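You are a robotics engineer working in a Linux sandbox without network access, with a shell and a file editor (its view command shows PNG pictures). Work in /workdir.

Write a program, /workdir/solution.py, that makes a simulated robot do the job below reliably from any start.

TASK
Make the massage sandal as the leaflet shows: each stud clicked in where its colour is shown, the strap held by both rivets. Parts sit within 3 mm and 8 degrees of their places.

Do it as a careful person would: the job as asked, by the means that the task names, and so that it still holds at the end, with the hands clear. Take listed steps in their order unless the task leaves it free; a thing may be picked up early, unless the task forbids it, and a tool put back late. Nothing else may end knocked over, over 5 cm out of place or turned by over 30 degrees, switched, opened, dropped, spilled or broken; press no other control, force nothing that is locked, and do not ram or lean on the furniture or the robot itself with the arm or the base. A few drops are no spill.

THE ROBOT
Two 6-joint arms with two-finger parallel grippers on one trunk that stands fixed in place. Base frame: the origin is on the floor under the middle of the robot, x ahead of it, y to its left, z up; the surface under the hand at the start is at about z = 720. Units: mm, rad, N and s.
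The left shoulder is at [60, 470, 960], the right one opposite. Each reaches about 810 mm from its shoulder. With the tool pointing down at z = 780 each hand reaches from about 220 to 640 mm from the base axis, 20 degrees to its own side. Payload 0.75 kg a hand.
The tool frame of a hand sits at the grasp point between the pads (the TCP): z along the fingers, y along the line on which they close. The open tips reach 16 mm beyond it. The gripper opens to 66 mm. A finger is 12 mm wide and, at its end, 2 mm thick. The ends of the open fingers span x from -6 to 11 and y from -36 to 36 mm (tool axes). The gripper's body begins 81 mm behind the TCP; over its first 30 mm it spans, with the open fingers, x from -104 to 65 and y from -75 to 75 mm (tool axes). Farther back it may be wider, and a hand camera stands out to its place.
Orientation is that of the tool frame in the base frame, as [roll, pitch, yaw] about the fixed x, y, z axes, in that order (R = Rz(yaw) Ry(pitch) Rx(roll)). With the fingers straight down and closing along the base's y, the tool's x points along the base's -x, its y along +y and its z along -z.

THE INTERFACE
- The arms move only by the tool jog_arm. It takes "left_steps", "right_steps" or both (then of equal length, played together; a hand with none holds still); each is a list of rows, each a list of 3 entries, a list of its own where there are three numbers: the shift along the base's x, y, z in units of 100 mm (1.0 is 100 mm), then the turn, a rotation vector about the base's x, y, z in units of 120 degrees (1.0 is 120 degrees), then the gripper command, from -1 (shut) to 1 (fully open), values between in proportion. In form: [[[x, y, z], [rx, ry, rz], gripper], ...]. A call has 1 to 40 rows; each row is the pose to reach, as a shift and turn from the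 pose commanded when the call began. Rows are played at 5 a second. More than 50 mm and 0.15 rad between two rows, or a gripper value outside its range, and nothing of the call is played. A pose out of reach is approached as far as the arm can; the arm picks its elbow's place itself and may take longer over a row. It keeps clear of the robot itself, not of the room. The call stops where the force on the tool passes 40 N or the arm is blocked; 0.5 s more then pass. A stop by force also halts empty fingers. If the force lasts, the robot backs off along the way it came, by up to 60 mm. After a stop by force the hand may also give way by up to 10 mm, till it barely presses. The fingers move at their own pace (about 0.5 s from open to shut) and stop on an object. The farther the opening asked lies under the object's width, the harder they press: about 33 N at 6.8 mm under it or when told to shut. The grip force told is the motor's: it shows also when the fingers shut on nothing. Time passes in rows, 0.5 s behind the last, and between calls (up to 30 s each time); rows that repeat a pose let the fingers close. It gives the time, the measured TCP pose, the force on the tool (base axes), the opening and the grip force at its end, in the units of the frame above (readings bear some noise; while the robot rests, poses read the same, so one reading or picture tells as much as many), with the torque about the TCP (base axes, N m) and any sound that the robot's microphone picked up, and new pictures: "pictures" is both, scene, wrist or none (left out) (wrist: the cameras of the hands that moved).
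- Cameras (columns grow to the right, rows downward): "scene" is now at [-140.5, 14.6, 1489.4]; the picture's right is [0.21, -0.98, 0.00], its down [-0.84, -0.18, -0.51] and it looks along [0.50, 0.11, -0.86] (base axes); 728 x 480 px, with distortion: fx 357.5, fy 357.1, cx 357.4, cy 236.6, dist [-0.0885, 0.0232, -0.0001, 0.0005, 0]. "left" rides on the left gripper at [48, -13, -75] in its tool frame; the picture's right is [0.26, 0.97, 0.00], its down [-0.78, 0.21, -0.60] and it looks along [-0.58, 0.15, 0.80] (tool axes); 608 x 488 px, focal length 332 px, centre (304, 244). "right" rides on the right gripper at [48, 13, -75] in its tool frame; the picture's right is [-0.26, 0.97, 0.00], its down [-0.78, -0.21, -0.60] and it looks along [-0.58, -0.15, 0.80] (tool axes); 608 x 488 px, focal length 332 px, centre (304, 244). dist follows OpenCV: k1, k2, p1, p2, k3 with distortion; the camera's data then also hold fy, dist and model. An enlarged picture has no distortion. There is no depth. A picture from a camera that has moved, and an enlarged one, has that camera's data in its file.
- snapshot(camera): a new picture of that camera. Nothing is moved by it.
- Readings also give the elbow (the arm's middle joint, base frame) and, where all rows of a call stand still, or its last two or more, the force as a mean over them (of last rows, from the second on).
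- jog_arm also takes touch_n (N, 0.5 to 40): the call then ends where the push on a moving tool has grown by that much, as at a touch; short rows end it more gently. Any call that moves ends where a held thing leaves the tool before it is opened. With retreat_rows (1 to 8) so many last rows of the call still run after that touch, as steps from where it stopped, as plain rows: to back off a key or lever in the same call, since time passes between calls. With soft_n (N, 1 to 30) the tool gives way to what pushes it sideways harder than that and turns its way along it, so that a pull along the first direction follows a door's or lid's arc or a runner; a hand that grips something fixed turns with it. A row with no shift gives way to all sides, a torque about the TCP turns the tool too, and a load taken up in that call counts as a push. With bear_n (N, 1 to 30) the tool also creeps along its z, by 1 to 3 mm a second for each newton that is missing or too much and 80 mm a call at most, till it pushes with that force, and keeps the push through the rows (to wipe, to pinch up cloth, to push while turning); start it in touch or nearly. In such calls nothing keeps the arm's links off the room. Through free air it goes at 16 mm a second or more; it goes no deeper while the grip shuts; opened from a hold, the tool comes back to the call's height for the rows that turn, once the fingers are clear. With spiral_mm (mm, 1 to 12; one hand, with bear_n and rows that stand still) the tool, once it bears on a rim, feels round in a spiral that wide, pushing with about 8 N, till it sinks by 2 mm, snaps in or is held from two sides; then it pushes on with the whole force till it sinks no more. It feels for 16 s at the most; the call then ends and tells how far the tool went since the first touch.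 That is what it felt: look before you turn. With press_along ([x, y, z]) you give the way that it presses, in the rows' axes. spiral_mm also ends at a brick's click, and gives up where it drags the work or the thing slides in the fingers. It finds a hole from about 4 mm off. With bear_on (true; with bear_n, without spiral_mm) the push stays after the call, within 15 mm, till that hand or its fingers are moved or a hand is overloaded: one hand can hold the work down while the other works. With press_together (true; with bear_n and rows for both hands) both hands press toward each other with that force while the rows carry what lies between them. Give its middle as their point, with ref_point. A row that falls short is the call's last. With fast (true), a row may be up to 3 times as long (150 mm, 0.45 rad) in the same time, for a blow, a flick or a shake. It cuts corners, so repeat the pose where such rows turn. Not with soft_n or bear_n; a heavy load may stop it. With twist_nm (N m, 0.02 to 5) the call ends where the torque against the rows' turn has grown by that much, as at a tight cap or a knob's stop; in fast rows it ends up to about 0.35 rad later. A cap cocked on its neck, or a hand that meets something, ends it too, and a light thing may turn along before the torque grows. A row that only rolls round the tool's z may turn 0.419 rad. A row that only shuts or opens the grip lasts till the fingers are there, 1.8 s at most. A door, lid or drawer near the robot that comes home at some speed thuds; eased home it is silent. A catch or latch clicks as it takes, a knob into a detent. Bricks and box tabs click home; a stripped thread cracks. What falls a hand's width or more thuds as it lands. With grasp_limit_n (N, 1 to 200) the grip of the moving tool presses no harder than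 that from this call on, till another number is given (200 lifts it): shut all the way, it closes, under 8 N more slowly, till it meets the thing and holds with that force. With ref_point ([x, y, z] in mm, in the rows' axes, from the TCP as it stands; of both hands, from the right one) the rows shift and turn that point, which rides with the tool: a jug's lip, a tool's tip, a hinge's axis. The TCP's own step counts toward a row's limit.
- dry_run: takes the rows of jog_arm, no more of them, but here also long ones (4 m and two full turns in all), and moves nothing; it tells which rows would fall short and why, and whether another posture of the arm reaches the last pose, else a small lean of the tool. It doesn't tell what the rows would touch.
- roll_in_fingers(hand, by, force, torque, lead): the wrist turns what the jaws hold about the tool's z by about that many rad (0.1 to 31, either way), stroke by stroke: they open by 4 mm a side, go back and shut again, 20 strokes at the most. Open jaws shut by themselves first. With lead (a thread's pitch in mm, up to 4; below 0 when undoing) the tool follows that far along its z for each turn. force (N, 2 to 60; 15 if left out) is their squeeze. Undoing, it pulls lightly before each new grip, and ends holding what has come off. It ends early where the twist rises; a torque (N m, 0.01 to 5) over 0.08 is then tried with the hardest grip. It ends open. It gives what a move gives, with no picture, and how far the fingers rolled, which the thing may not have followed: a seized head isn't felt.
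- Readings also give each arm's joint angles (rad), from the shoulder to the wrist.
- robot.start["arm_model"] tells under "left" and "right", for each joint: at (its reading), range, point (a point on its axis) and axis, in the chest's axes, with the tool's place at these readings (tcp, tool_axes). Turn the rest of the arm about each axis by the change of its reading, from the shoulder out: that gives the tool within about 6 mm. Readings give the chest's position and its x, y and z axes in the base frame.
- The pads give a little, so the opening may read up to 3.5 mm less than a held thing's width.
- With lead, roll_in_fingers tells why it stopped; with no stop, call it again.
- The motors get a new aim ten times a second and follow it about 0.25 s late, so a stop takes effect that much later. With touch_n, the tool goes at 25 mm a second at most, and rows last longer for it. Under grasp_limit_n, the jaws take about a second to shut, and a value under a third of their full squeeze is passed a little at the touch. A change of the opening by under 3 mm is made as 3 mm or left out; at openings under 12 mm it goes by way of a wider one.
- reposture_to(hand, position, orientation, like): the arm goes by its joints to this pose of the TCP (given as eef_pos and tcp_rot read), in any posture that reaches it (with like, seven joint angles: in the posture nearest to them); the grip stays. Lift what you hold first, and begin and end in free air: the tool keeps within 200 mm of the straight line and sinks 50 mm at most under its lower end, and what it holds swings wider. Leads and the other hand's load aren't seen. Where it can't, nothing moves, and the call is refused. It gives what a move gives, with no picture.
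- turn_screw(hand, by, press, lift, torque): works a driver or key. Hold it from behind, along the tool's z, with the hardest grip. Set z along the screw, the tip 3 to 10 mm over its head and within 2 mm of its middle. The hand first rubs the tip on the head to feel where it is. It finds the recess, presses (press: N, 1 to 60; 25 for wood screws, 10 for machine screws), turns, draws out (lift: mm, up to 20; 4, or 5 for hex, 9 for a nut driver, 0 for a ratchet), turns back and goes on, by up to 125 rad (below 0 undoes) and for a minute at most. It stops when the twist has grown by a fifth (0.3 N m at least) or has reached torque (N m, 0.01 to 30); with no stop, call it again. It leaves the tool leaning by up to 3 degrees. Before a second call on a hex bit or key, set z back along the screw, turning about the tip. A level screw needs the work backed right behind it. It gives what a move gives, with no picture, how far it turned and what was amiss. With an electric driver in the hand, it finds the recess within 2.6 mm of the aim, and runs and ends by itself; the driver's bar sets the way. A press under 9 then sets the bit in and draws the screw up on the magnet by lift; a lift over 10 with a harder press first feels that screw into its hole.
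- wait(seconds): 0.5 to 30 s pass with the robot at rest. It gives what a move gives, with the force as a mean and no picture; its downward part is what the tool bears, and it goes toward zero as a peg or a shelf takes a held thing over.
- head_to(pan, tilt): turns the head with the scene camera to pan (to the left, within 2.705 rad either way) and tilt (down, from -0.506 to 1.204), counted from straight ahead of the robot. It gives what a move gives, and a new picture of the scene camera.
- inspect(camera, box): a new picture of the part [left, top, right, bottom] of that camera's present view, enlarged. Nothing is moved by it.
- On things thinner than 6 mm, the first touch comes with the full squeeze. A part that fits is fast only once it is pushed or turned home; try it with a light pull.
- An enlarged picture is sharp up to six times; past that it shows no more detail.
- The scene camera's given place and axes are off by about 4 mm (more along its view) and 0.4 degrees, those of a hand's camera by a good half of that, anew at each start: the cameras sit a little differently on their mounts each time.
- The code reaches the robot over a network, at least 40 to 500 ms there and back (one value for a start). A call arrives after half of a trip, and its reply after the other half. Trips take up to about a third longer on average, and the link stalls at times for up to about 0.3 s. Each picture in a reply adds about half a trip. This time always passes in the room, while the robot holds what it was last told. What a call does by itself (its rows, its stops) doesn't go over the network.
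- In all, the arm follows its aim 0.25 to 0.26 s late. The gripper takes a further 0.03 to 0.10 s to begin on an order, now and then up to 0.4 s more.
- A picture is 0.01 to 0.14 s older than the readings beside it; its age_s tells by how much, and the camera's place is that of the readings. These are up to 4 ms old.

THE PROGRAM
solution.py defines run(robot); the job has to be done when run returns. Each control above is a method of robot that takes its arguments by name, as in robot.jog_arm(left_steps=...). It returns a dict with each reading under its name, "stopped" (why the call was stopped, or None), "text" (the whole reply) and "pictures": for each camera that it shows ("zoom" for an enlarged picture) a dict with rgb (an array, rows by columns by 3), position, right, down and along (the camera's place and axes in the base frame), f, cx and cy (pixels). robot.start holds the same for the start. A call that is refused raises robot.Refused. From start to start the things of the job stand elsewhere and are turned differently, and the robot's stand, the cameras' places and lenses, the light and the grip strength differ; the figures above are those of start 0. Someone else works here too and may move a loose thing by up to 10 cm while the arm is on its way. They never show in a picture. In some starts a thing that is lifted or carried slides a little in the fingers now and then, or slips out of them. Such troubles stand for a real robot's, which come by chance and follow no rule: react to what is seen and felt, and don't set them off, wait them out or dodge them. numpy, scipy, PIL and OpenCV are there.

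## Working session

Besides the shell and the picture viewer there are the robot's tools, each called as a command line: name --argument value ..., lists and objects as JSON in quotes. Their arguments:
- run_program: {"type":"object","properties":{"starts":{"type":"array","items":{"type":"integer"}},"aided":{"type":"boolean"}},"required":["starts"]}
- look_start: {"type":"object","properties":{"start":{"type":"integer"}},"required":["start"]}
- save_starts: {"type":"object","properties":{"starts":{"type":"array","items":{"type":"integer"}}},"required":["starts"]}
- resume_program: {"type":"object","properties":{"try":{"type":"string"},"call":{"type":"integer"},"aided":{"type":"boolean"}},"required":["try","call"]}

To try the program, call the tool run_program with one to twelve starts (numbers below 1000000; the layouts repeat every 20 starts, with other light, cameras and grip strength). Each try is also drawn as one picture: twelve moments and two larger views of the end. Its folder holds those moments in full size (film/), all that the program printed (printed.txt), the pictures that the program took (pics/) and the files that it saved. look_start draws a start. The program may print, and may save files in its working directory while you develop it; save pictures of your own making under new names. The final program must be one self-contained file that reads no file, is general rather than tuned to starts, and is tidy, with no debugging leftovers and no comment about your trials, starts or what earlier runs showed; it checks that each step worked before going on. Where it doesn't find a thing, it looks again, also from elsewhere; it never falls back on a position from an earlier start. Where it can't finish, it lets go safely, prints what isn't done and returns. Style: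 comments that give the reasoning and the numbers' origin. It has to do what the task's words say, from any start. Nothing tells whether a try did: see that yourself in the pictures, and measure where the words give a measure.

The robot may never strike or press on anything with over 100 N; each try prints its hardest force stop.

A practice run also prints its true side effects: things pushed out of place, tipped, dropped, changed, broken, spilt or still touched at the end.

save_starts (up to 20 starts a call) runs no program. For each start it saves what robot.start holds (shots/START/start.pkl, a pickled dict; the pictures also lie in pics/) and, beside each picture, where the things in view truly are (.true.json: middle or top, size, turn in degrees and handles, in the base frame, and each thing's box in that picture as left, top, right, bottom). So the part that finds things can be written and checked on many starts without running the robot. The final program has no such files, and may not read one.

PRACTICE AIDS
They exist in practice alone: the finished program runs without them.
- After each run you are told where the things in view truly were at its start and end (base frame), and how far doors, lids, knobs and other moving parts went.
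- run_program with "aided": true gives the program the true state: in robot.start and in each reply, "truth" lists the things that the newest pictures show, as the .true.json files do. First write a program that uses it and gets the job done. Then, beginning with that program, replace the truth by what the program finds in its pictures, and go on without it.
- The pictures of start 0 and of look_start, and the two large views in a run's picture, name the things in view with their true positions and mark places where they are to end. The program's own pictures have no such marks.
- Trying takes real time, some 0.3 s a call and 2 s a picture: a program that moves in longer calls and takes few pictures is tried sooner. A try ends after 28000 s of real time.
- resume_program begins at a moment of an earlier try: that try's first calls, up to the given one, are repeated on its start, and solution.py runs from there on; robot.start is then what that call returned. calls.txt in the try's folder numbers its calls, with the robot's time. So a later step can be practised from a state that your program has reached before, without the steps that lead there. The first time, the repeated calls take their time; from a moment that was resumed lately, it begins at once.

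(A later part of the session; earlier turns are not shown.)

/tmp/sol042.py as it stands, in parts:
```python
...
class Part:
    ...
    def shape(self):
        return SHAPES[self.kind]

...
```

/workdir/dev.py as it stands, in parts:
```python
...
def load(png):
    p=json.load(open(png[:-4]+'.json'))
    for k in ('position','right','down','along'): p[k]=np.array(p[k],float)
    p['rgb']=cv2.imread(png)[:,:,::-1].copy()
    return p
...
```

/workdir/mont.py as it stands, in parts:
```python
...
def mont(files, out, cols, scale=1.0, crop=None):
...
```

View /workdir/runs/042_start1007/film.png

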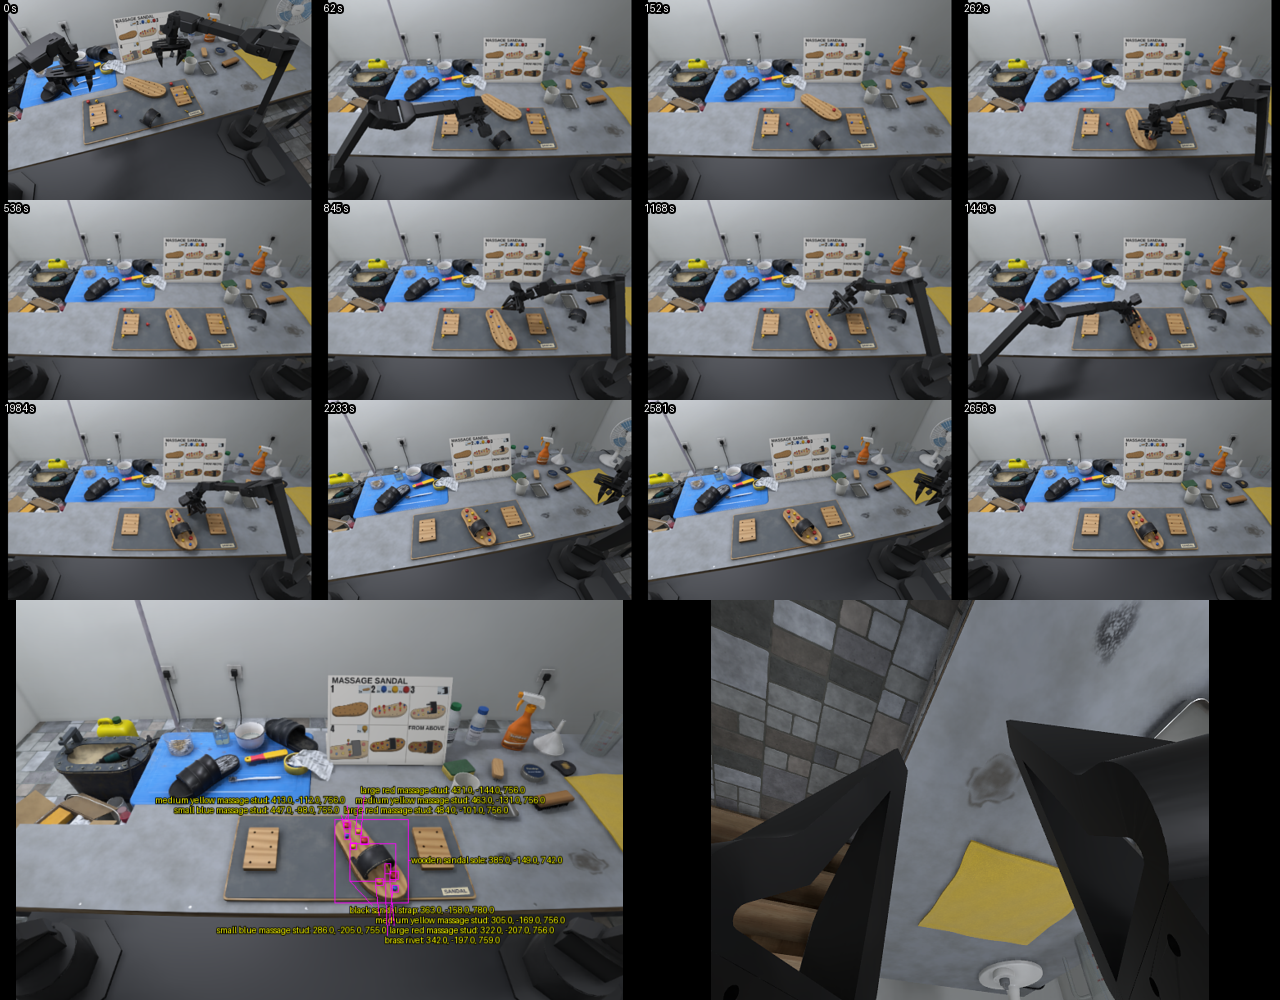

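```bash
cd /workdir && cat src/f_skills.py
```

```text
# ---------------------------------------------------------------- skills
def nearest_blob(view, part, hidden, reach):
    """The patch of a part's colour nearest to where the part should be, if one is within reach (mm)."""
    blobs = find_blobs(view, part.kind, view.scale(part.middle), hidden)
    return cheapest([(reach, None)] + [(norm(b.middle - view.project(part.middle)) / b.scale, b) for b in blobs])[1]


class Hands:
    """What the arms can do with the kit. A skill that does not work raises Failed."""

    def __init__(self, robot):
        self.link = Link(robot)
        self.arms = [Arm(self.link, name) for name in ('left', 'right')]
        self.world = World(self.link)
        self.failures = 0       # since the last step that worked
        self.silent = set()     # holes whose part was pressed on without a click
        self.doubted = set()    # holes whose part seemed not to stand in them
        self.picked = None      # the part that was picked last, as it lay

    def planner(self, *without, doubt=0):
        for arm in self.arms:
            arm.forget_correction()
        return Planner(self.world, self.arms, without, self.failures + doubt)

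    # -------------------------------------------------------- getting about
    def park(self, arm):
        """Beside its own shoulder a hand hides nothing from the scene camera or the other hand.

        With a load it waits low over the bench instead, so that nothing can slip to the floor."""
        if not arm.parked:
            place = (400.0, 620 * arm.side, 870) if arm.kind else (230.0, 640 * arm.side, 1000)
            goal = arm.inverse(np.array(place), lean(0.8 * arm.side, 0))
            arm.follow([goal] if self.world.sole is None else self.planner().route(arm, goal))
            arm.parked = True

    def travel(self, arm, position, axes, planner):
        for other in self.arms:
            if other is not arm:
                self.park(other)
        arm.forget_correction()
        arm.follow(planner.route(arm, arm.joints_for(position, axes)))
        log('    arrived', arm.name, arm.pose()[0] - position, np.degrees(turn_vector(arm.pose()[1] @ axes.T)))  #DEV
        if norm(arm.pose()[0] - position) > 10:
            arm.line(position, axes)

    def retreat(self, arm):
        """After a failure: lets go of what is not to be carried, and rises."""
        if not arm.parked:
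            if not arm.kind and arm.opening == 0:
                arm.let_go(4)
            if arm.pose()[0][2] < SOLE + 130:
                arm.rise(45)

    def set_down_here(self, arm):
        """The last resort for a load: at the waiting place the bench is bare."""
        self.park(arm)
        position, axes = arm.pose()
        arm.line(position + UP * (TABLE + 15 - (position + arm.bulk(arm.width) @ axes.T)[:, 2].min()))
        arm.bear(3, 4)
        arm.let_go(8)
        arm.rise(45)

    # -------------------------------------------------------- looking with a hand
    def blob_of(self, arm, part):
        """A part's whole patch in an enlarged picture of the hand's camera."""
        point, width = part.middle, 110
        for _ in range(2):
            view = arm.look_at(point, width)
            blob = nearest_blob(view, part, arm.fingers(), width)
            if not blob:
                dump('noblob', view)  #DEV
                width = 170
                continue
            if view.inside(blob.rim, 3).all():
                return blob
            point = view.origin + view.ray(blob.middle) * view.depth(point)
        raise Failed('a %s part is not where it was' % part.kind)

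    def examine(self, part):
        """Looks at a part from above to learn what it is and how it rests."""
        world, planner = self.world, self.planner(doubt=part.failures)
        cost, arm, position, axes = planner.viewpoint(part.middle, 100, [a for a in self.arms if not a.kind])
        if cost == np.inf:
            raise Failed('a %s part is out of reach' % part.kind)
        arm.opening = 40
        self.travel(arm, position, axes, planner)
        blob = self.blob_of(arm, part)
        # Seen from straight above, brass may be as bright as plastic; then size and shape decide.
        fits = [(*blob.identify(kind, resting_axes(), blob.view.depth(part.middle), 20), kind)
                for kind in SHAPES if TINTS[kind] == TINTS[part.kind]]
        flaw, centre, axis, part.kind = min(fits, key=lambda fit: fit[0] + 0.4 * (fit[3] != blob.kind(part.kind))
                                            + abs(fit[1][2] - part.middle[2]) / 50)
        log('    kinds', [(f[3], round(float(f[0]), 2)) for f in fits], blob.kind(part.kind))  #DEV
        dump('examine %s %.2f' % (part.kind, flaw), blob.view, part.shape.at(centre, axis))  #DEV
        if flaw > 2.5:
            raise Failed('what looked like a %s part is none' % part.kind)
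        if abs(axis[2]) > 0.95 or abs(axis[2]) < 0.2:
            axis = unit(axis * ((0, 0, 1) if abs(axis[2]) > 0.5 else (1, 1, 0)))
        level = world.level_under(part.middle, blob.on_wood())
        sunk = level > BOARD and axis[2] == -1
        part.rest(axis, level, part.shape.stem * sunk)
        log('examine', part.kind, flaw, part.centre, axis, level, 'seen-off', centre - part.centre, truth(self.link, part.kind, part.centre))  #DEV
        for k in world.open_holes(part.kind) if axis[2] == -1 else ():
            off = norm(np.cross(world.seated_part(k).middle - part.middle, unit(part.ray)))
            if off < 7 and (k in STUDS or world.strap_seated):
                world.parts.remove(part)
                world.filled.add(k)

    def sight_part(self, arm, part, first, touching=False):
        """Corrects the arm's pose by a part, and the part's heading by what is seen.

        Fingertips that touch what it lies on tell its distance better than its size does."""
        shape, blob = part.shape, self.blob_of(arm, part) if first else None
        view = blob.view if first else arm.look_at(part.middle, 55)

        def fit(centre, axis):
            return trace([view], shape.pieces, (centre, axes_along(axis)), centre,
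                         np.r_[np.full(3, 4 if first else 1.5), 0.04, 0.04, 1e-3], arm.fingers(), (2.5, 1.5, 0.8, 0.4, 0.3))

        fits = [] if first else [fit(part.centre, part.axis)]
        if not first and fits[0][2].sum() < 0.75 * fits[0][1].sum():    # play in the joints can shift the hand by 6 mm
            blob = nearest_blob(view, part, arm.fingers(), 14)
        if blob:
            centre = blob.align(shape, part.axis, view.depth(part.middle), 12 if first else 3)
            fits.append(fit(*blob.fit(shape, centre, part.axis, 4 if first else 2, 0.06)))
            if fits[-1][2].sum() < 0.75 * fits[-1][1].sum():    # where it mirrors wood, a part loses its colour
                fits.append(fit(view.origin + view.ray(blob.middle) * view.depth(part.middle) + part.centre - part.middle,
                                part.axis))
        (centre, axes), shown, good = max(fits, key=lambda f: f[2].sum())
        dump('part', view, arm.fingers())  #DEV
        log('    part', centre - part.centre, axes[:, 2], shown, good)  #DEV
        if shown.sum() < 30 and not first:      # the fingers hide it
            return
        if good.sum() < max(0.25 * shown.sum(), 15):
            raise Failed('the %s part does not look as it should' % part.kind)
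        seen, true = centre - axes[:, 2] * 4, part.centre - part.axis * 4
        if touching: log('    TOUCH', part.kind, unit(seen - view.origin)[2], seen[2] - (lowest_tip(*arm.pose()) + true[2] - part.level), arm.read('force'))  #DEV
        if touching and unit(seen - view.origin)[2] < -0.6:
            seen = view.on_level(view.project(seen), lowest_tip(*arm.pose()) + true[2] - part.level)
        arm.correct(seen, true)
        if abs(part.axis[2]) < 0.95:
            part.axis = rz(azimuth_of(axes[:, 2]) - azimuth_of(part.axis)) @ part.axis

    def sight_held(self, arm, view=None):
        """Finds how a part sits in the fingers. They centre it, but it may slide and swing."""
        shape, (centre, axes) = SHAPES[arm.kind], arm.held()
        view = view or arm.look_at(centre + axes[:, 2] * 2, 50)
        tool = arm.pose()[1]
        near = arm.fingers([-arm.side])
        fits = []
        # Seen end on, with its stem hidden, only a large swing shows.
        end_on = angle_between(centre - view.origin, axes[:, 2]) < 0.35
        for swing in (0, 0.5, -0.5) if end_on else (0, 0.25, -0.25, 0.5, -0.5):
            angle = hold_angle(tool, axes[:, 2]) + swing
            middle = arm.place_of((arm.load[0] - arm.load[1][:, 2] * 5) * (1, 0, 1))
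            start = tool @ ry(angle)
            fits.append(trace([view], shape.pieces, (middle + start[:, 2] * 5, start), middle,
                              (1.5, 0.3, 1.5, *((0.003, 0.003) if end_on else (0.025, 0.12)), 1e-3), near, (2.5, 1.5, 0.8, 0.4, 0.3)))
            # Swung toward the camera or away from it, its outline is much the same. A swing has to show clearly.
            pose, shown, good = max(fits, key=lambda f: f[2].sum() - 25 * angle_between(f[0][1][:, 2], axes[:, 2]))
            if good.sum() > 0.88 * shown.sum():
                break
        # Its size tells its distance only to a millimetre or two, so that stays unless it has moved.
        old, new = centre + axes[:, 2] * shape.stem, pose[0] + pose[1][:, 2] * shape.stem
        kept = view.origin + (new - view.origin) * view.depth(old) / view.depth(new)
        log('    depth free-kept', view.depth(new) - view.depth(old), 'moved', norm(kept - old), angle_between(axes[:, 2], pose[1][:, 2]))  #DEV
        if norm(kept - old) < 1.5 and angle_between(axes[:, 2], pose[1][:, 2]) < 0.12:
            pose = pose[0] + kept - new, pose[1]
        arm.set_held(pose)
        dump('held', view, near)  #DEV
        log('    held', arm.load[0], np.degrees(hold_angle(tool, pose[1][:, 2])), arm.load[1][1, 2], shown, good, len(fits))  #DEV
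        if good.sum() < 0.25 * shown.sum():
            raise Failed('the %s part in the hand does not look as it should' % arm.kind)

    def sight_sole(self, arm, local, first, close=None):
        """Corrects the arm's pose by the holes and studs round a point of the sole."""
        world, point, view = self.world, self.world.on_sole(local), arm.look()
        marks, pieces = world.marks()
        hidden = arm.fingers() + [piece.at(*arm.held()) for piece in pieces_of(arm.kind)]

        def fit(pose):
            return trace([view] + [close] * bool(close), pieces, pose, pose[0] + pose[1] @ local,
                         np.repeat((1.5, 0.015), 3), hidden, (2, 1.2, 0.6, 0.4))

        fits = [] if first else [fit(world.sole)]
        if first or fits[0][2].sum() < 0.55 * fits[0][1].sum():
            spots = find_spots(view, 2 * int(7 * view.scale(point)) + 1, hidden)
            pose, seen = match_spots(view, spots, marks, world.sole, point, np.repeat((8, 0.05) if first else (4, 0.03), 3))
            log('    spots', len(spots), [int(m) for m in seen])  #DEV
            # Any two spots fit some pose. They count only if the rims bear them out.
            fits += [f for f in [fit(pose)] if len(seen) > 2 or len(seen) == 2 and f[2].sum() > 0.6 * f[1].sum()]
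        if not fits:
            dump('nosole', view, dots=spots)  #DEV
            raise Failed('the sole is not where it was')
        pose, shown, good = max(fits, key=lambda f: f[2].sum())
        dump('sole', view, hidden[:2])  #DEV
        log('    sole', pose[0] + pose[1] @ local - point, np.degrees(turn_vector(pose[1] @ world.sole[1].T)), shown.sum(), good.sum())  #DEV
        if shown.sum() < 70 and good.sum() < 30 and not first:      # the hand hides it
            return
        if good.sum() < max(0.4 * shown.sum(), 25):
            raise Failed('the sole does not look as it should')
        arm.correct(pose[0] + pose[1] @ local, point, world.sole[1] @ pose[1].T)

    def come_over_sole(self, arm, local, position, axes, planner):
        """Goes to hover over a pose of the tool, by way of a place that has a good view of the sole."""
        lookout, above = planner.lookout(arm, position, axes), planner.ground.hover(arm, position, axes, arm.width)
        self.travel(arm, lookout, axes, planner)
        self.sight_sole(arm, local, True)
        if norm(lookout - above) > 10:
            arm.line(np.r_[above[:2], max(above[2], lookout[2])], axes)

    # -------------------------------------------------------- studs and rivets
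    def grip(self, part, grasp, planner):
        """Comes down over a part, looking as it goes, and shuts the fingers on it."""
        arm, axes, point, planned = grasp.arm, grasp.axes, grasp.point, part.axis
        # A small head that lies flat slips from under tips that are 2 mm too high, so they feel for the board.
        touching = lowest_tip(part.centre - axes @ point, axes) < part.level + 1

        def aligned():
            return rz(azimuth_of(part.axis) - azimuth_of(planned)) @ axes

        def miss():
            return norm((part.centre - arm.place_of(point)) @ aligned() * (1, 0.5, 0.8))

        arm.opening = grasp.opening
        self.travel(arm, planner.ground.hover(arm, part.centre - axes @ point, axes, arm.opening), axes, planner)
        self.sight_part(arm, part, True)
        arm.bring(point, part.centre + UP * 14, aligned(), 3, pace=15)
        self.sight_part(arm, part, False)
        for attempt in range(3):
            arm.line(part.centre + UP * 7 - aligned() @ point, aligned(), pace=15)
            for height in (3.5, 0):
                if not arm.blocked():
                    arm.ease(point, part.centre + UP * height)
            if touching:
                arm.bear(2, 1.2)
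            self.sight_part(arm, part, False, touching)
            if miss() > 2.5 and not touching and not arm.blocked():
                arm.ease(point, part.centre)
                self.sight_part(arm, part, False)
            if miss() > 0.9 and not touching and not arm.blocked():
                arm.ease(point, part.centre)
            log('    grip miss', (part.centre - arm.place_of(point)) @ aligned(), arm.blocked())  #DEV
            # A finger that has come down on a neighbour gets no lower next time either.
            good = miss() < (3.5 if arm.blocked() and attempt else 1.4 + 0.8 * attempt)
            if arm.blocked():
                arm.let_off()
            if good:
                break
        else:
            raise Failed('the fingers do not get round a %s part' % part.kind)
        arm.set_held((part.centre, axes_along(part.axis)))
        arm.load[0][1] -= (arm.load[0] - arm.load[1][:, 2] * 4 - point + axes.T @ planned * 4)[1]      # the jaws centre it
        arm.shut()
        state(arm, 'shut')  #DEV
        # The pads give, so the opening reads up to 3.5 mm less than the part is wide.
        if not -4 < arm.width - grasp.width < 1.5:
            raise Failed('the fingers missed a %s part' % part.kind)
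< truncated lines 261-280 >
...held(arm)

    def lay(self, arm, position, axes):
        """Lays the part in the hand down on the board."""
        self.travel(arm, position + UP * 45, axes, self.planner())
        arm.bring(np.zeros(3), position + UP * 8, axes, 3, pace=15)
        arm.bear(3, 2.4)
        state(arm, 'laid %.1f' % (arm.pose()[0] - position)[2])  #DEV
        arm.let_go(4)
        arm.rise(45)

    def set_in(self, arm, k, azimuth, slant):
        """Puts the part in the hand into hole k, leaning toward the azimuth, and presses it home."""
        world, shape, planner = self.world, SHAPES[arm.kind], self.planner()
        mouth, clicks, planned = world.on_sole(world.seat(k)), self.link.clicks, arm.load[1][:, 2]

        def tip():
            return arm.load[0] + arm.load[1][:, 2] * shape.stem

        def upright():
            axes = lean(azimuth, hold_angle(np.eye(3), arm.load[1][:, 2]))
            return turn_onto(axes @ arm.load[1][:, 2], lean(azimuth, slant)[:, 2]) @ axes

        def off():
            return norm((arm.place_of(tip()) - mouth)[:2])

        def depth():
            return mouth[2] - arm.place_of(tip())[2]

        def sight(height):
            close = arm.look_at(mouth + UP * (height / 2 + 5), 50 + height)
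            self.sight_held(arm, close)
            if angle_between(arm.load[1][:, 2], planned) > 0.17 and (height or depth() < 2.5):
                raise Failed('the %s part has swung in the fingers' % arm.kind)     # the hand needs a new plan
            self.sight_sole(arm, world.seat(k), False, close)
            # What counts in the end is where this one hole shows.
            hidden = arm.fingers() + [piece.at(*arm.held()) for piece in shape.pieces]
            pose, _, good = trace([arm.carried(close)], [world.rim(k)], world.sole, mouth,
                                  (0.7, 0.7, 0.3, 1e-4, 1e-4, 1e-4), hidden, (0.8, 0.4))
            if good.sum() > 9:
                arm.correct(pose[0] + pose[1] @ world.seat(k), mouth)
            dump('close', close)  #DEV
            log('    tip', arm.place_of(tip()) - mouth, arm.held()[1][:, 2], 'hole', good, pose[0] - world.sole[0])  #DEV
            return arm.carried(close)

        self.come_over_sole(arm, world.seat(k), mouth - upright() @ tip(), upright(), planner)
        for attempt in range(5):
            arm.bring(tip(), mouth + UP * 13, upright(), 3, pace=15)
            sight(13)
            arm.line(mouth + UP * 7.5 - upright() @ tip(), upright(), pace=8)
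            arm.ease(tip(), mouth + UP * 4)
            sight(4)
            for height in (2, 1.5, 1):
                arm.ease(tip(), mouth + UP * height)
                if off() < 0.4:
                    break
            arm.ease(tip(), mouth - UP * 2)
            state(arm, 'stroke %.1f %s' % (depth(), np.round(arm.place_of(tip()) - mouth, 1)[:2]))  #DEV
            arm.bear(3, 1.6)
            state(arm, 'bear %.1f' % depth())  #DEV
            if depth() < 2.5:
                # A tip that rests beside the hole is level with it, which tells how far off along the view it is.
                view, seen = sight(0), arm.place_of(tip())
                slide = view.on_level(view.project(seen), mouth[2]) - seen
                if depth() < 1.2 and norm(slide) < 5:
                    arm.set_held((arm.held()[0] + slide, arm.held()[1]))
                log('    SLIDE', arm.kind, slide @ unit(seen - view.origin), 'off', off(), depth())  #DEV
                # The tip's chamfer finds the hole from 1.2 mm off. Dragged from farther, a part may swing.
                if off() > 1.2 + 0.7 * attempt:
                    continue
            # The last third of a stem may go in only under pressure.
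            if depth() < 0.6 * shape.stem:
                arm.feel()
                state(arm, 'felt %.1f %s' % (depth(), np.round(arm.place_of(tip()) - mouth, 1)[:2]))  #DEV
            if depth() > 0.6 * shape.stem or self.link.clicks > clicks:
                break
            dump('missed', arm.look_at(mouth, 50))  #DEV
        else:
            raise Failed('the %s part does not go into its hole' % arm.kind)
        kind, arm.kind = arm.kind, None         # from here on it stays in the sole
        world.filled.add(k)
        self.doubted.discard(k)
        self.silent.discard(k)
        if self.link.clicks == clicks:
            arm.press(26)       # the head slides in the fingers at about 22 N, which reads as 26
        arm.let_go(3)
        arm.rise(45)
        if self.link.clicks > clicks:
            world.clicked.add(k)
        log('SET', kind, k, k in world.clicked, 'attempt', attempt, truth(self.link, kind, mouth))  #DEV

    def stands(self, arm, view, k):
        """Whether a head shows upright over hole k. Pressed on, a part that has toppled could shoot off."""
        world, shape = self.world, SHAPES[KINDS[k]]
        centre = world.on_sole(world.seat(k) + UP * 2)
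        pose, shown, good = trace([view], shape.pieces[:1], (centre, DOWN), centre, (0.7, 0.7, 2, 0.03, 0.03, 1e-3),
                                  arm.fingers(), (2.5, 1.5, 0.8, 0.4))
        dump('stands', view)  #DEV
        log('    STANDS', KINDS[k], shown, good, pose[0] - centre)  #DEV
        return good.sum() >= max(0.85 * shown.sum(), 15) and norm((pose[0] - centre)[:2]) < 4.5

    def press_home(self, k):
        """Presses on the dome of a part that stands in hole k, with the fingers shut."""
        world, planner = self.world, self.planner(k)
        local = world.seat(k) + UP * (SHAPES[KINDS[k]].height + 1)
        top, clicks = world.on_sole(local), self.link.clicks
        cost, arm, point, axes = planner.pressing(top)
        if cost == np.inf:
            raise Failed('a %s part cannot be pressed home' % KINDS[k])
        arm.opening = arm.width = 0
        self.come_over_sole(arm, local, top - axes @ point, axes, planner)
        # Drawn back along the fingers, the camera sees past their tips.
        for way in (axes[:, 2] * -28, UP * 4):
            arm.bring(point, top + way, axes, norm(way) / 4, pace=15)
            close = arm.look_at(top, 60)
            self.sight_sole(arm, local, False, close)
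            if way[2] > 10 and k not in self.doubted and not self.stands(arm, arm.carried(close), k):
                self.doubted.add(k)
                world.filled.discard(k)
                raise Failed('a %s part does not stand in its hole' % KINDS[k])
        arm.bring(point, top + UP * 2, axes, 0.8, pace=8)
        arm.bear(3, 1.2)
        state(arm, 'dome %.1f' % (arm.place_of(point) - top)[2])  #DEV
        # Push fits take up to 25 N; a call stops by itself at 40 N.
        if self.link.clicks == clicks:
            arm.press(36)
        arm.rise(45)
        if self.link.clicks > clicks:
            world.clicked.add(k)
            self.silent.discard(k)
        elif k in self.silent:      # pressed twice with all the force there is, so it may well be home
            world.clicked.add(k)
        else:
            self.silent.add(k)
            self.doubted.discard(k)
        log('PRESSED', k, k in world.clicked, k in self.silent, truth(self.link, KINDS[k], top))  #DEV
        if k not in world.clicked:
            raise Failed('a %s part did not click' % KINDS[k])

    def tow(self, k, grasp, pulls):
        """Draws the sole along by the stud in hole k, and looks after each pull how it has followed."""
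        world, arm = self.world, grasp.arm
        self.grip(world.seated_part(k), grasp, self.planner(k))
        heights, level, clicks, blind = world.heights(['sole']), arm.pose()[0][2], self.link.clicks, 0
        for _ in range(8):
            pulls = [pull for pull in pulls if abs(pull) > 4]
            if not pulls:
                break
            pull = pulls[0] * min(1, 70 / abs(pulls[0]))
            arm.line(np.r_[arm.pose()[0][:2] + (pull.real, pull.imag), level - 1], pace=8)
            state(arm, 'pulled %s' % np.round(pulls))  #DEV
            pin, yaw = np.r_[arm.held()[0][:2], SOLE], azimuth_of(world.sole[1][:, 0])
            for step in [complex(*(pin - world.on_sole(HOLES[k]))[:2]) / 4] * 4:
                yaw = trail(yaw, complex(*HOLES[k, :2]), step, np.mean(GYRATION))
            try:
                world.fit_sole(HOLES[k], pin, (yaw, yaw - 0.2, yaw + 0.2), 4, 2)
            except Failed:      # the arm hides the sole; its law has to do, but not twice
                world.sole, blind = (pin - rz(yaw) @ HOLES[k], rz(yaw)), blind + 1
            log('    towed', np.degrees([yaw, azimuth_of(world.sole[1][:, 0])]), blind)  #DEV
            guess = [pull for pull in [pulls[0] - pull] + pulls[1:] if abs(pull) > 4]
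            gain, pulls = plan_tow(world, self.arms, k, grasp, heights, guess or [0])
            if gain < 0.5 or blind > 1:
                break
        if arm.pose()[0][2] > level + 2:        # it has lifted this end of the sole
            arm.bear(2, 1.2)
        arm.let_go(4)
        if self.link.clicks < clicks:
            world.clicked.discard(k)
        arm.rise(45)

    # -------------------------------------------------------- the strap
    def sight_strap(self, arm, pose, first):
        """The strap's pose as the hand's camera sees it."""
        view = arm.look_at(pose[0] + pose[1] @ STRAP_MIDDLE, 190 if first else 140)
        spread = np.array((9, 9, 9, 0.08, 0.08, 0.1) if first else (3, 3, 3, 0.06, 0.04, 0.04))
        # The search settles in the wrong place now and then, so it begins from several poses.
        pivot = pose[0] + pose[1] @ (np.mean(BAND), 0, 25)
        poses = [shifted(pose, pivot, spread * x) for x in np.r_[np.zeros((1, 6)), np.eye(6)[2:4], -np.eye(6)[2:4]] * 0.6]
        if first:       # the scene camera may have taken front for back
            poses += [shifted(p, pivot, np.array([0, 0, 0, 0, 0, np.pi])) for p in poses]
        seen, score = max((match_stitches(view, p, spread, arm.fingers()) for p in poses), key=lambda m: m[1])
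        dump('strap %.0f' % score, view, arm.fingers())  #DEV
        log('    strap', score, seen[0] + seen[1] @ STRAP_MIDDLE - pose[0] - pose[1] @ STRAP_MIDDLE, np.degrees(turn_vector(pose[1].T @ seen[1])))  #DEV
        if score < 5:
            raise Failed('the strap is not where it was')
        return seen

    def sight_outline(self, arm, pose, first):
        """The same, more roughly, from a side where no stitches show."""
        view, seen = arm.look(), pose
        for reaches in ((9, 7, 5), (4, 3, 2), (2, 1))[not first:]:
            seen, shown, good = trace([view], STRAP, seen, seen[0] + seen[1] @ STRAP_MIDDLE, (5, 5, 5, 0.05, 0.05, 0.05),
                                      arm.fingers(), reaches)
        dump('outline', view, arm.fingers())  #DEV
        log('    outline', shown.sum(), good.sum(), seen[0] + seen[1] @ STRAP_MIDDLE - pose[0] - pose[1] @ STRAP_MIDDLE, np.degrees(turn_vector(pose[1].T @ seen[1])))  #DEV
        return seen if good.sum() > 0.25 * shown.sum() else pose

    def pick_strap(self, arm, hold):
        world, planner = self.world, self.planner('strap')
        sight = self.sight_strap if hold.width > 30 else self.sight_outline
        arm.opening = min(hold.width + 26, FULL_OPENING)
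        position, axes = tool_for(world.strap, hold.load)
        self.travel(arm, position - axes[:, 2] * 55, axes, planner)
        for distance in (22, 0, None):
            seen = sight(arm, world.strap, distance == 22)
            middle = world.strap[0] + world.strap[1] @ STRAP_MIDDLE
            arm.correct(seen[0] + seen[1] @ STRAP_MIDDLE, middle)
            flipped = seen[1][:, 0] @ world.strap[1][:, 0] < 0
            world.strap = middle - seen[1] @ STRAP_MIDDLE, seen[1]
            if flipped:
                raise Failed('the strap stands the other way round')
            position, axes = tool_for(world.strap, hold.load)
            if distance is not None:
                arm.bring(np.zeros(3), position - axes[:, 2] * distance, axes, 4 if distance else 2, pace=15)
        arm.set_held(world.strap)
        arm.shut()
        state(arm, 'shut')  #DEV
        if abs(arm.width - hold.width) > 6:
            raise Failed('the fingers missed the strap')
        arm.kind, arm.tries = 'strap', 0
        arm.rise(25)
        arm.set_held(sight(arm, arm.held(), False))
        log('    load', arm.load[0] - hold.load[0], np.degrees(turn_vector(hold.load[1].T @ arm.load[1])))  #DEV
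        if hold.width > 30 and arm.load[0][2] > hold.load[0][2] + 7:
            self.release_strap(arm)
            raise Failed('the strap slid in the fingers')

    def put_strap(self, arm, pose):
        """Stands the strap on the table."""
        position, axes = tool_for(pose, arm.load)
        self.travel(arm, position + UP * 40, axes, self.planner('strap'))
        arm.bring(np.zeros(3), position + UP * 10, axes, 3, pace=15)
        self.release_strap(arm)

    def release_strap(self, arm):
        arm.bear(3, 2.4)
        state(arm, 'stood')  #DEV
        self.world.strap = arm.held()
        arm.let_go(8)
        arm.line(arm.place_of(-UP * 20), pace=15)       # else a finger could catch under the arch
        arm.rise(40)

    def seat_strap(self, arm):
        """Sets the strap's four pegs into their holes."""
        world, planner = self.world, self.planner('strap')
        middle = HOLES[PEGS].mean(0)

        def tips():
            position, axes = arm.held()
            return position + (HOLES[PEGS] - UP * PEG) @ axes.T - world.on_sole(HOLES[PEGS])

        def goal(height):
            """The middle between the pegs in the tool frame, its place at this height, and the tool's axes."""
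            return (arm.load[0] + arm.load[1] @ (middle - UP * PEG), world.on_sole(middle) + UP * height,
                    tool_for(world.sole, arm.load)[1])

        def sight():
            arm.set_held(self.sight_strap(arm, arm.held(), False))
            self.sight_sole(arm, middle, False)
            log('    tips', tips())  #DEV

        self.come_over_sole(arm, middle, *tool_for(world.sole, arm.load), planner)
        for _ in range(4):
            arm.bring(*goal(15), 3, pace=10)
            sight()
            arm.bring(*goal(9), 4, pace=10)
            arm.ease(*goal(5))
            sight()
            for height in (3, 2.3, 1.6):
                arm.ease(*goal(height))
                if norm(tips()[:, :2]).max() < 0.7:
                    break
            arm.ease(*goal(-2))
            state(arm, 'stroke %s' % np.round(tips()[:, 2], 1))  #DEV
            arm.bear(4, 1.6)
            state(arm, 'bear %s' % np.round(tips()[:, 2], 1))  #DEV
            if tips()[:, 2].mean() > -3:
                arm.feel()
                state(arm, 'felt %s' % np.round(tips()[:, 2], 1))  #DEV
            sight()
            if tips()[:, 2].max() < -2.5:
                break
        else:
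            raise Failed('the pegs of the strap do not go into their holes')
        arm.kind = None
        arm.press(18)
        arm.let_go(8)
        world.strap = world.sole
        arm.rise(50)
```

```bash
cd /workdir && sed -n '1,3p' runs/042_start1007/calls.txt | cut -c1-300; grep -n -i -E 'snap |pop|thud|heard|sound' runs/042_start1007/calls.txt | grep -v snapshot | cut -c1-200 | tail -20
```

```text
1 5.9 s jog_arm
2 6.2 s snapshot
3 11.5 s jog_arm
```

```bash
cd /workdir; ls runs/042_start1007/pics | grep png | tail -130 | tr '\n' ' ' | sed 's/.png//g'; cat mont.py | head -30
```

```text
642_zoom 643_zoom 644_zoom 648_zoom 653_zoom 655_zoom 659_zoom 665_zoom 667_right 669_zoom 670_right 673_zoom 674_right 685_zoom 686_zoom 687_zoom 688_zoom 689_zoom 690_zoom 692_zoom 694_zoom 698_zoom 703_zoom 705_left 707_zoom 708_left 711_zoom 712_left 725_zoom 726_zoom 727_zoom 728_zoom 729_zoom 730_zoom 733_zoom 737_zoom 741_zoom 750_zoom 751_zoom 752_zoom 753_zoom 755_zoom 756_zoom 759_zoom 761_zoom 763_zoom 767_zoom 780_zoom 781_zoom 782_zoom 783_zoom 784_zoom 785_zoom 789_zoom 794_zoom 796_zoom 800_zoom 805_zoom 808_right 810_zoom 811_right 814_zoom 815_right 826_zoom 827_zoom 828_zoom 829_zoom 830_zoom 831_zoom 832_zoom 834_zoom 836_zoom 838_zoom 843_zoom 845_right 848_zoom 849_right 852_zoom 853_right 858_zoom 859_right 867_zoom 868_zoom 869_zoom 870_zoom 871_zoom 872_zoom 875_zoom 877_zoom 881_zoom 893_zoom 894_zoom 895_zoom 896_zoom 897_zoom 898_zoom 900_zoom 902_zoom 904_zoom 909_zoom 914_zoom 918_right 923_zoom 924_right 927_zoom 928_right 943_zoom 944_zoom 945_zoom 946_zoom 947_zoom 949_zoom 951_zoom 955_zoom 969_zoom 970_zoom 971_zoom 972_zoom 973_zoom 974_zoom 976_zoom 978_zoom 980_zoom 985_zoom 990_zoom 992_right 994_zoom 995_right 998_zoom 999_right import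 sys, cv2, numpy as np
def mont(files, out, cols, scale=1.0, crop=None):
    ims=[]
    for f in files:
        im=cv2.imread(f) if isinstance(f,str) else f
        if crop: im=im[crop[1]:crop[3],crop[0]:crop[2]]
        im=cv2.resize(im,None,fx=scale,fy=scale,interpolation=cv2.INTER_CUBIC if scale>1 else cv2.INTER_AREA)
        ims.append(im)
    h=max(i.shape[0] for i in ims); w=max(i.shape[1] for i in ims)
    rows=(len(ims)+cols-1)//cols
    M=np.zeros((rows*h,cols*w,3),np.uint8)
    for k,i in enumerate(ims):
        M[k//cols*h:k//cols*h+i.shape[0],k%cols*w:k%cols*w+i.shape[1]]=i
    cv2.imwrite(out,M)
```

```bash
cd /workdir && cat > pm.py <<'EOF'
import sys, glob, os, cv2, json, numpy as np
from mont import mont
d, a, b, cols, w = sys.argv[1], int(sys.argv[2]), int(sys.argv[3]), int(sys.argv[4]), int(sys.argv[5])
fs = sorted(glob.glob(f'runs/{d}/pics/*.png'), key=lambda f: int(os.path.basename(f).split('_')[0]))
ims = []
for f in fs:
    n = int(os.path.basename(f).split('_')[0])
    if not a <= n <= b: continue
    j = json.load(open(f[:-4] + '.json'))
    pos = j.get('position') or j.get('camera', {}).get('position')
    if len(sys.argv) <= 6 and pos and pos[2] > 1400: continue
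    im = cv2.imread(f); s = w / max(im.shape[:2]); im = cv2.resize(im, None, fx=s, fy=s, interpolation=cv2.INTER_AREA)
    cv2.putText(im, str(n), (2, 12), 0, .45, (0, 255, 255), 1); ims.append(im)
print(len(ims)); mont(ims, 'v/a.png', cols)
EOF
python3 pm.py 042_start1007 940 1200 9 170
```

```text
51
```

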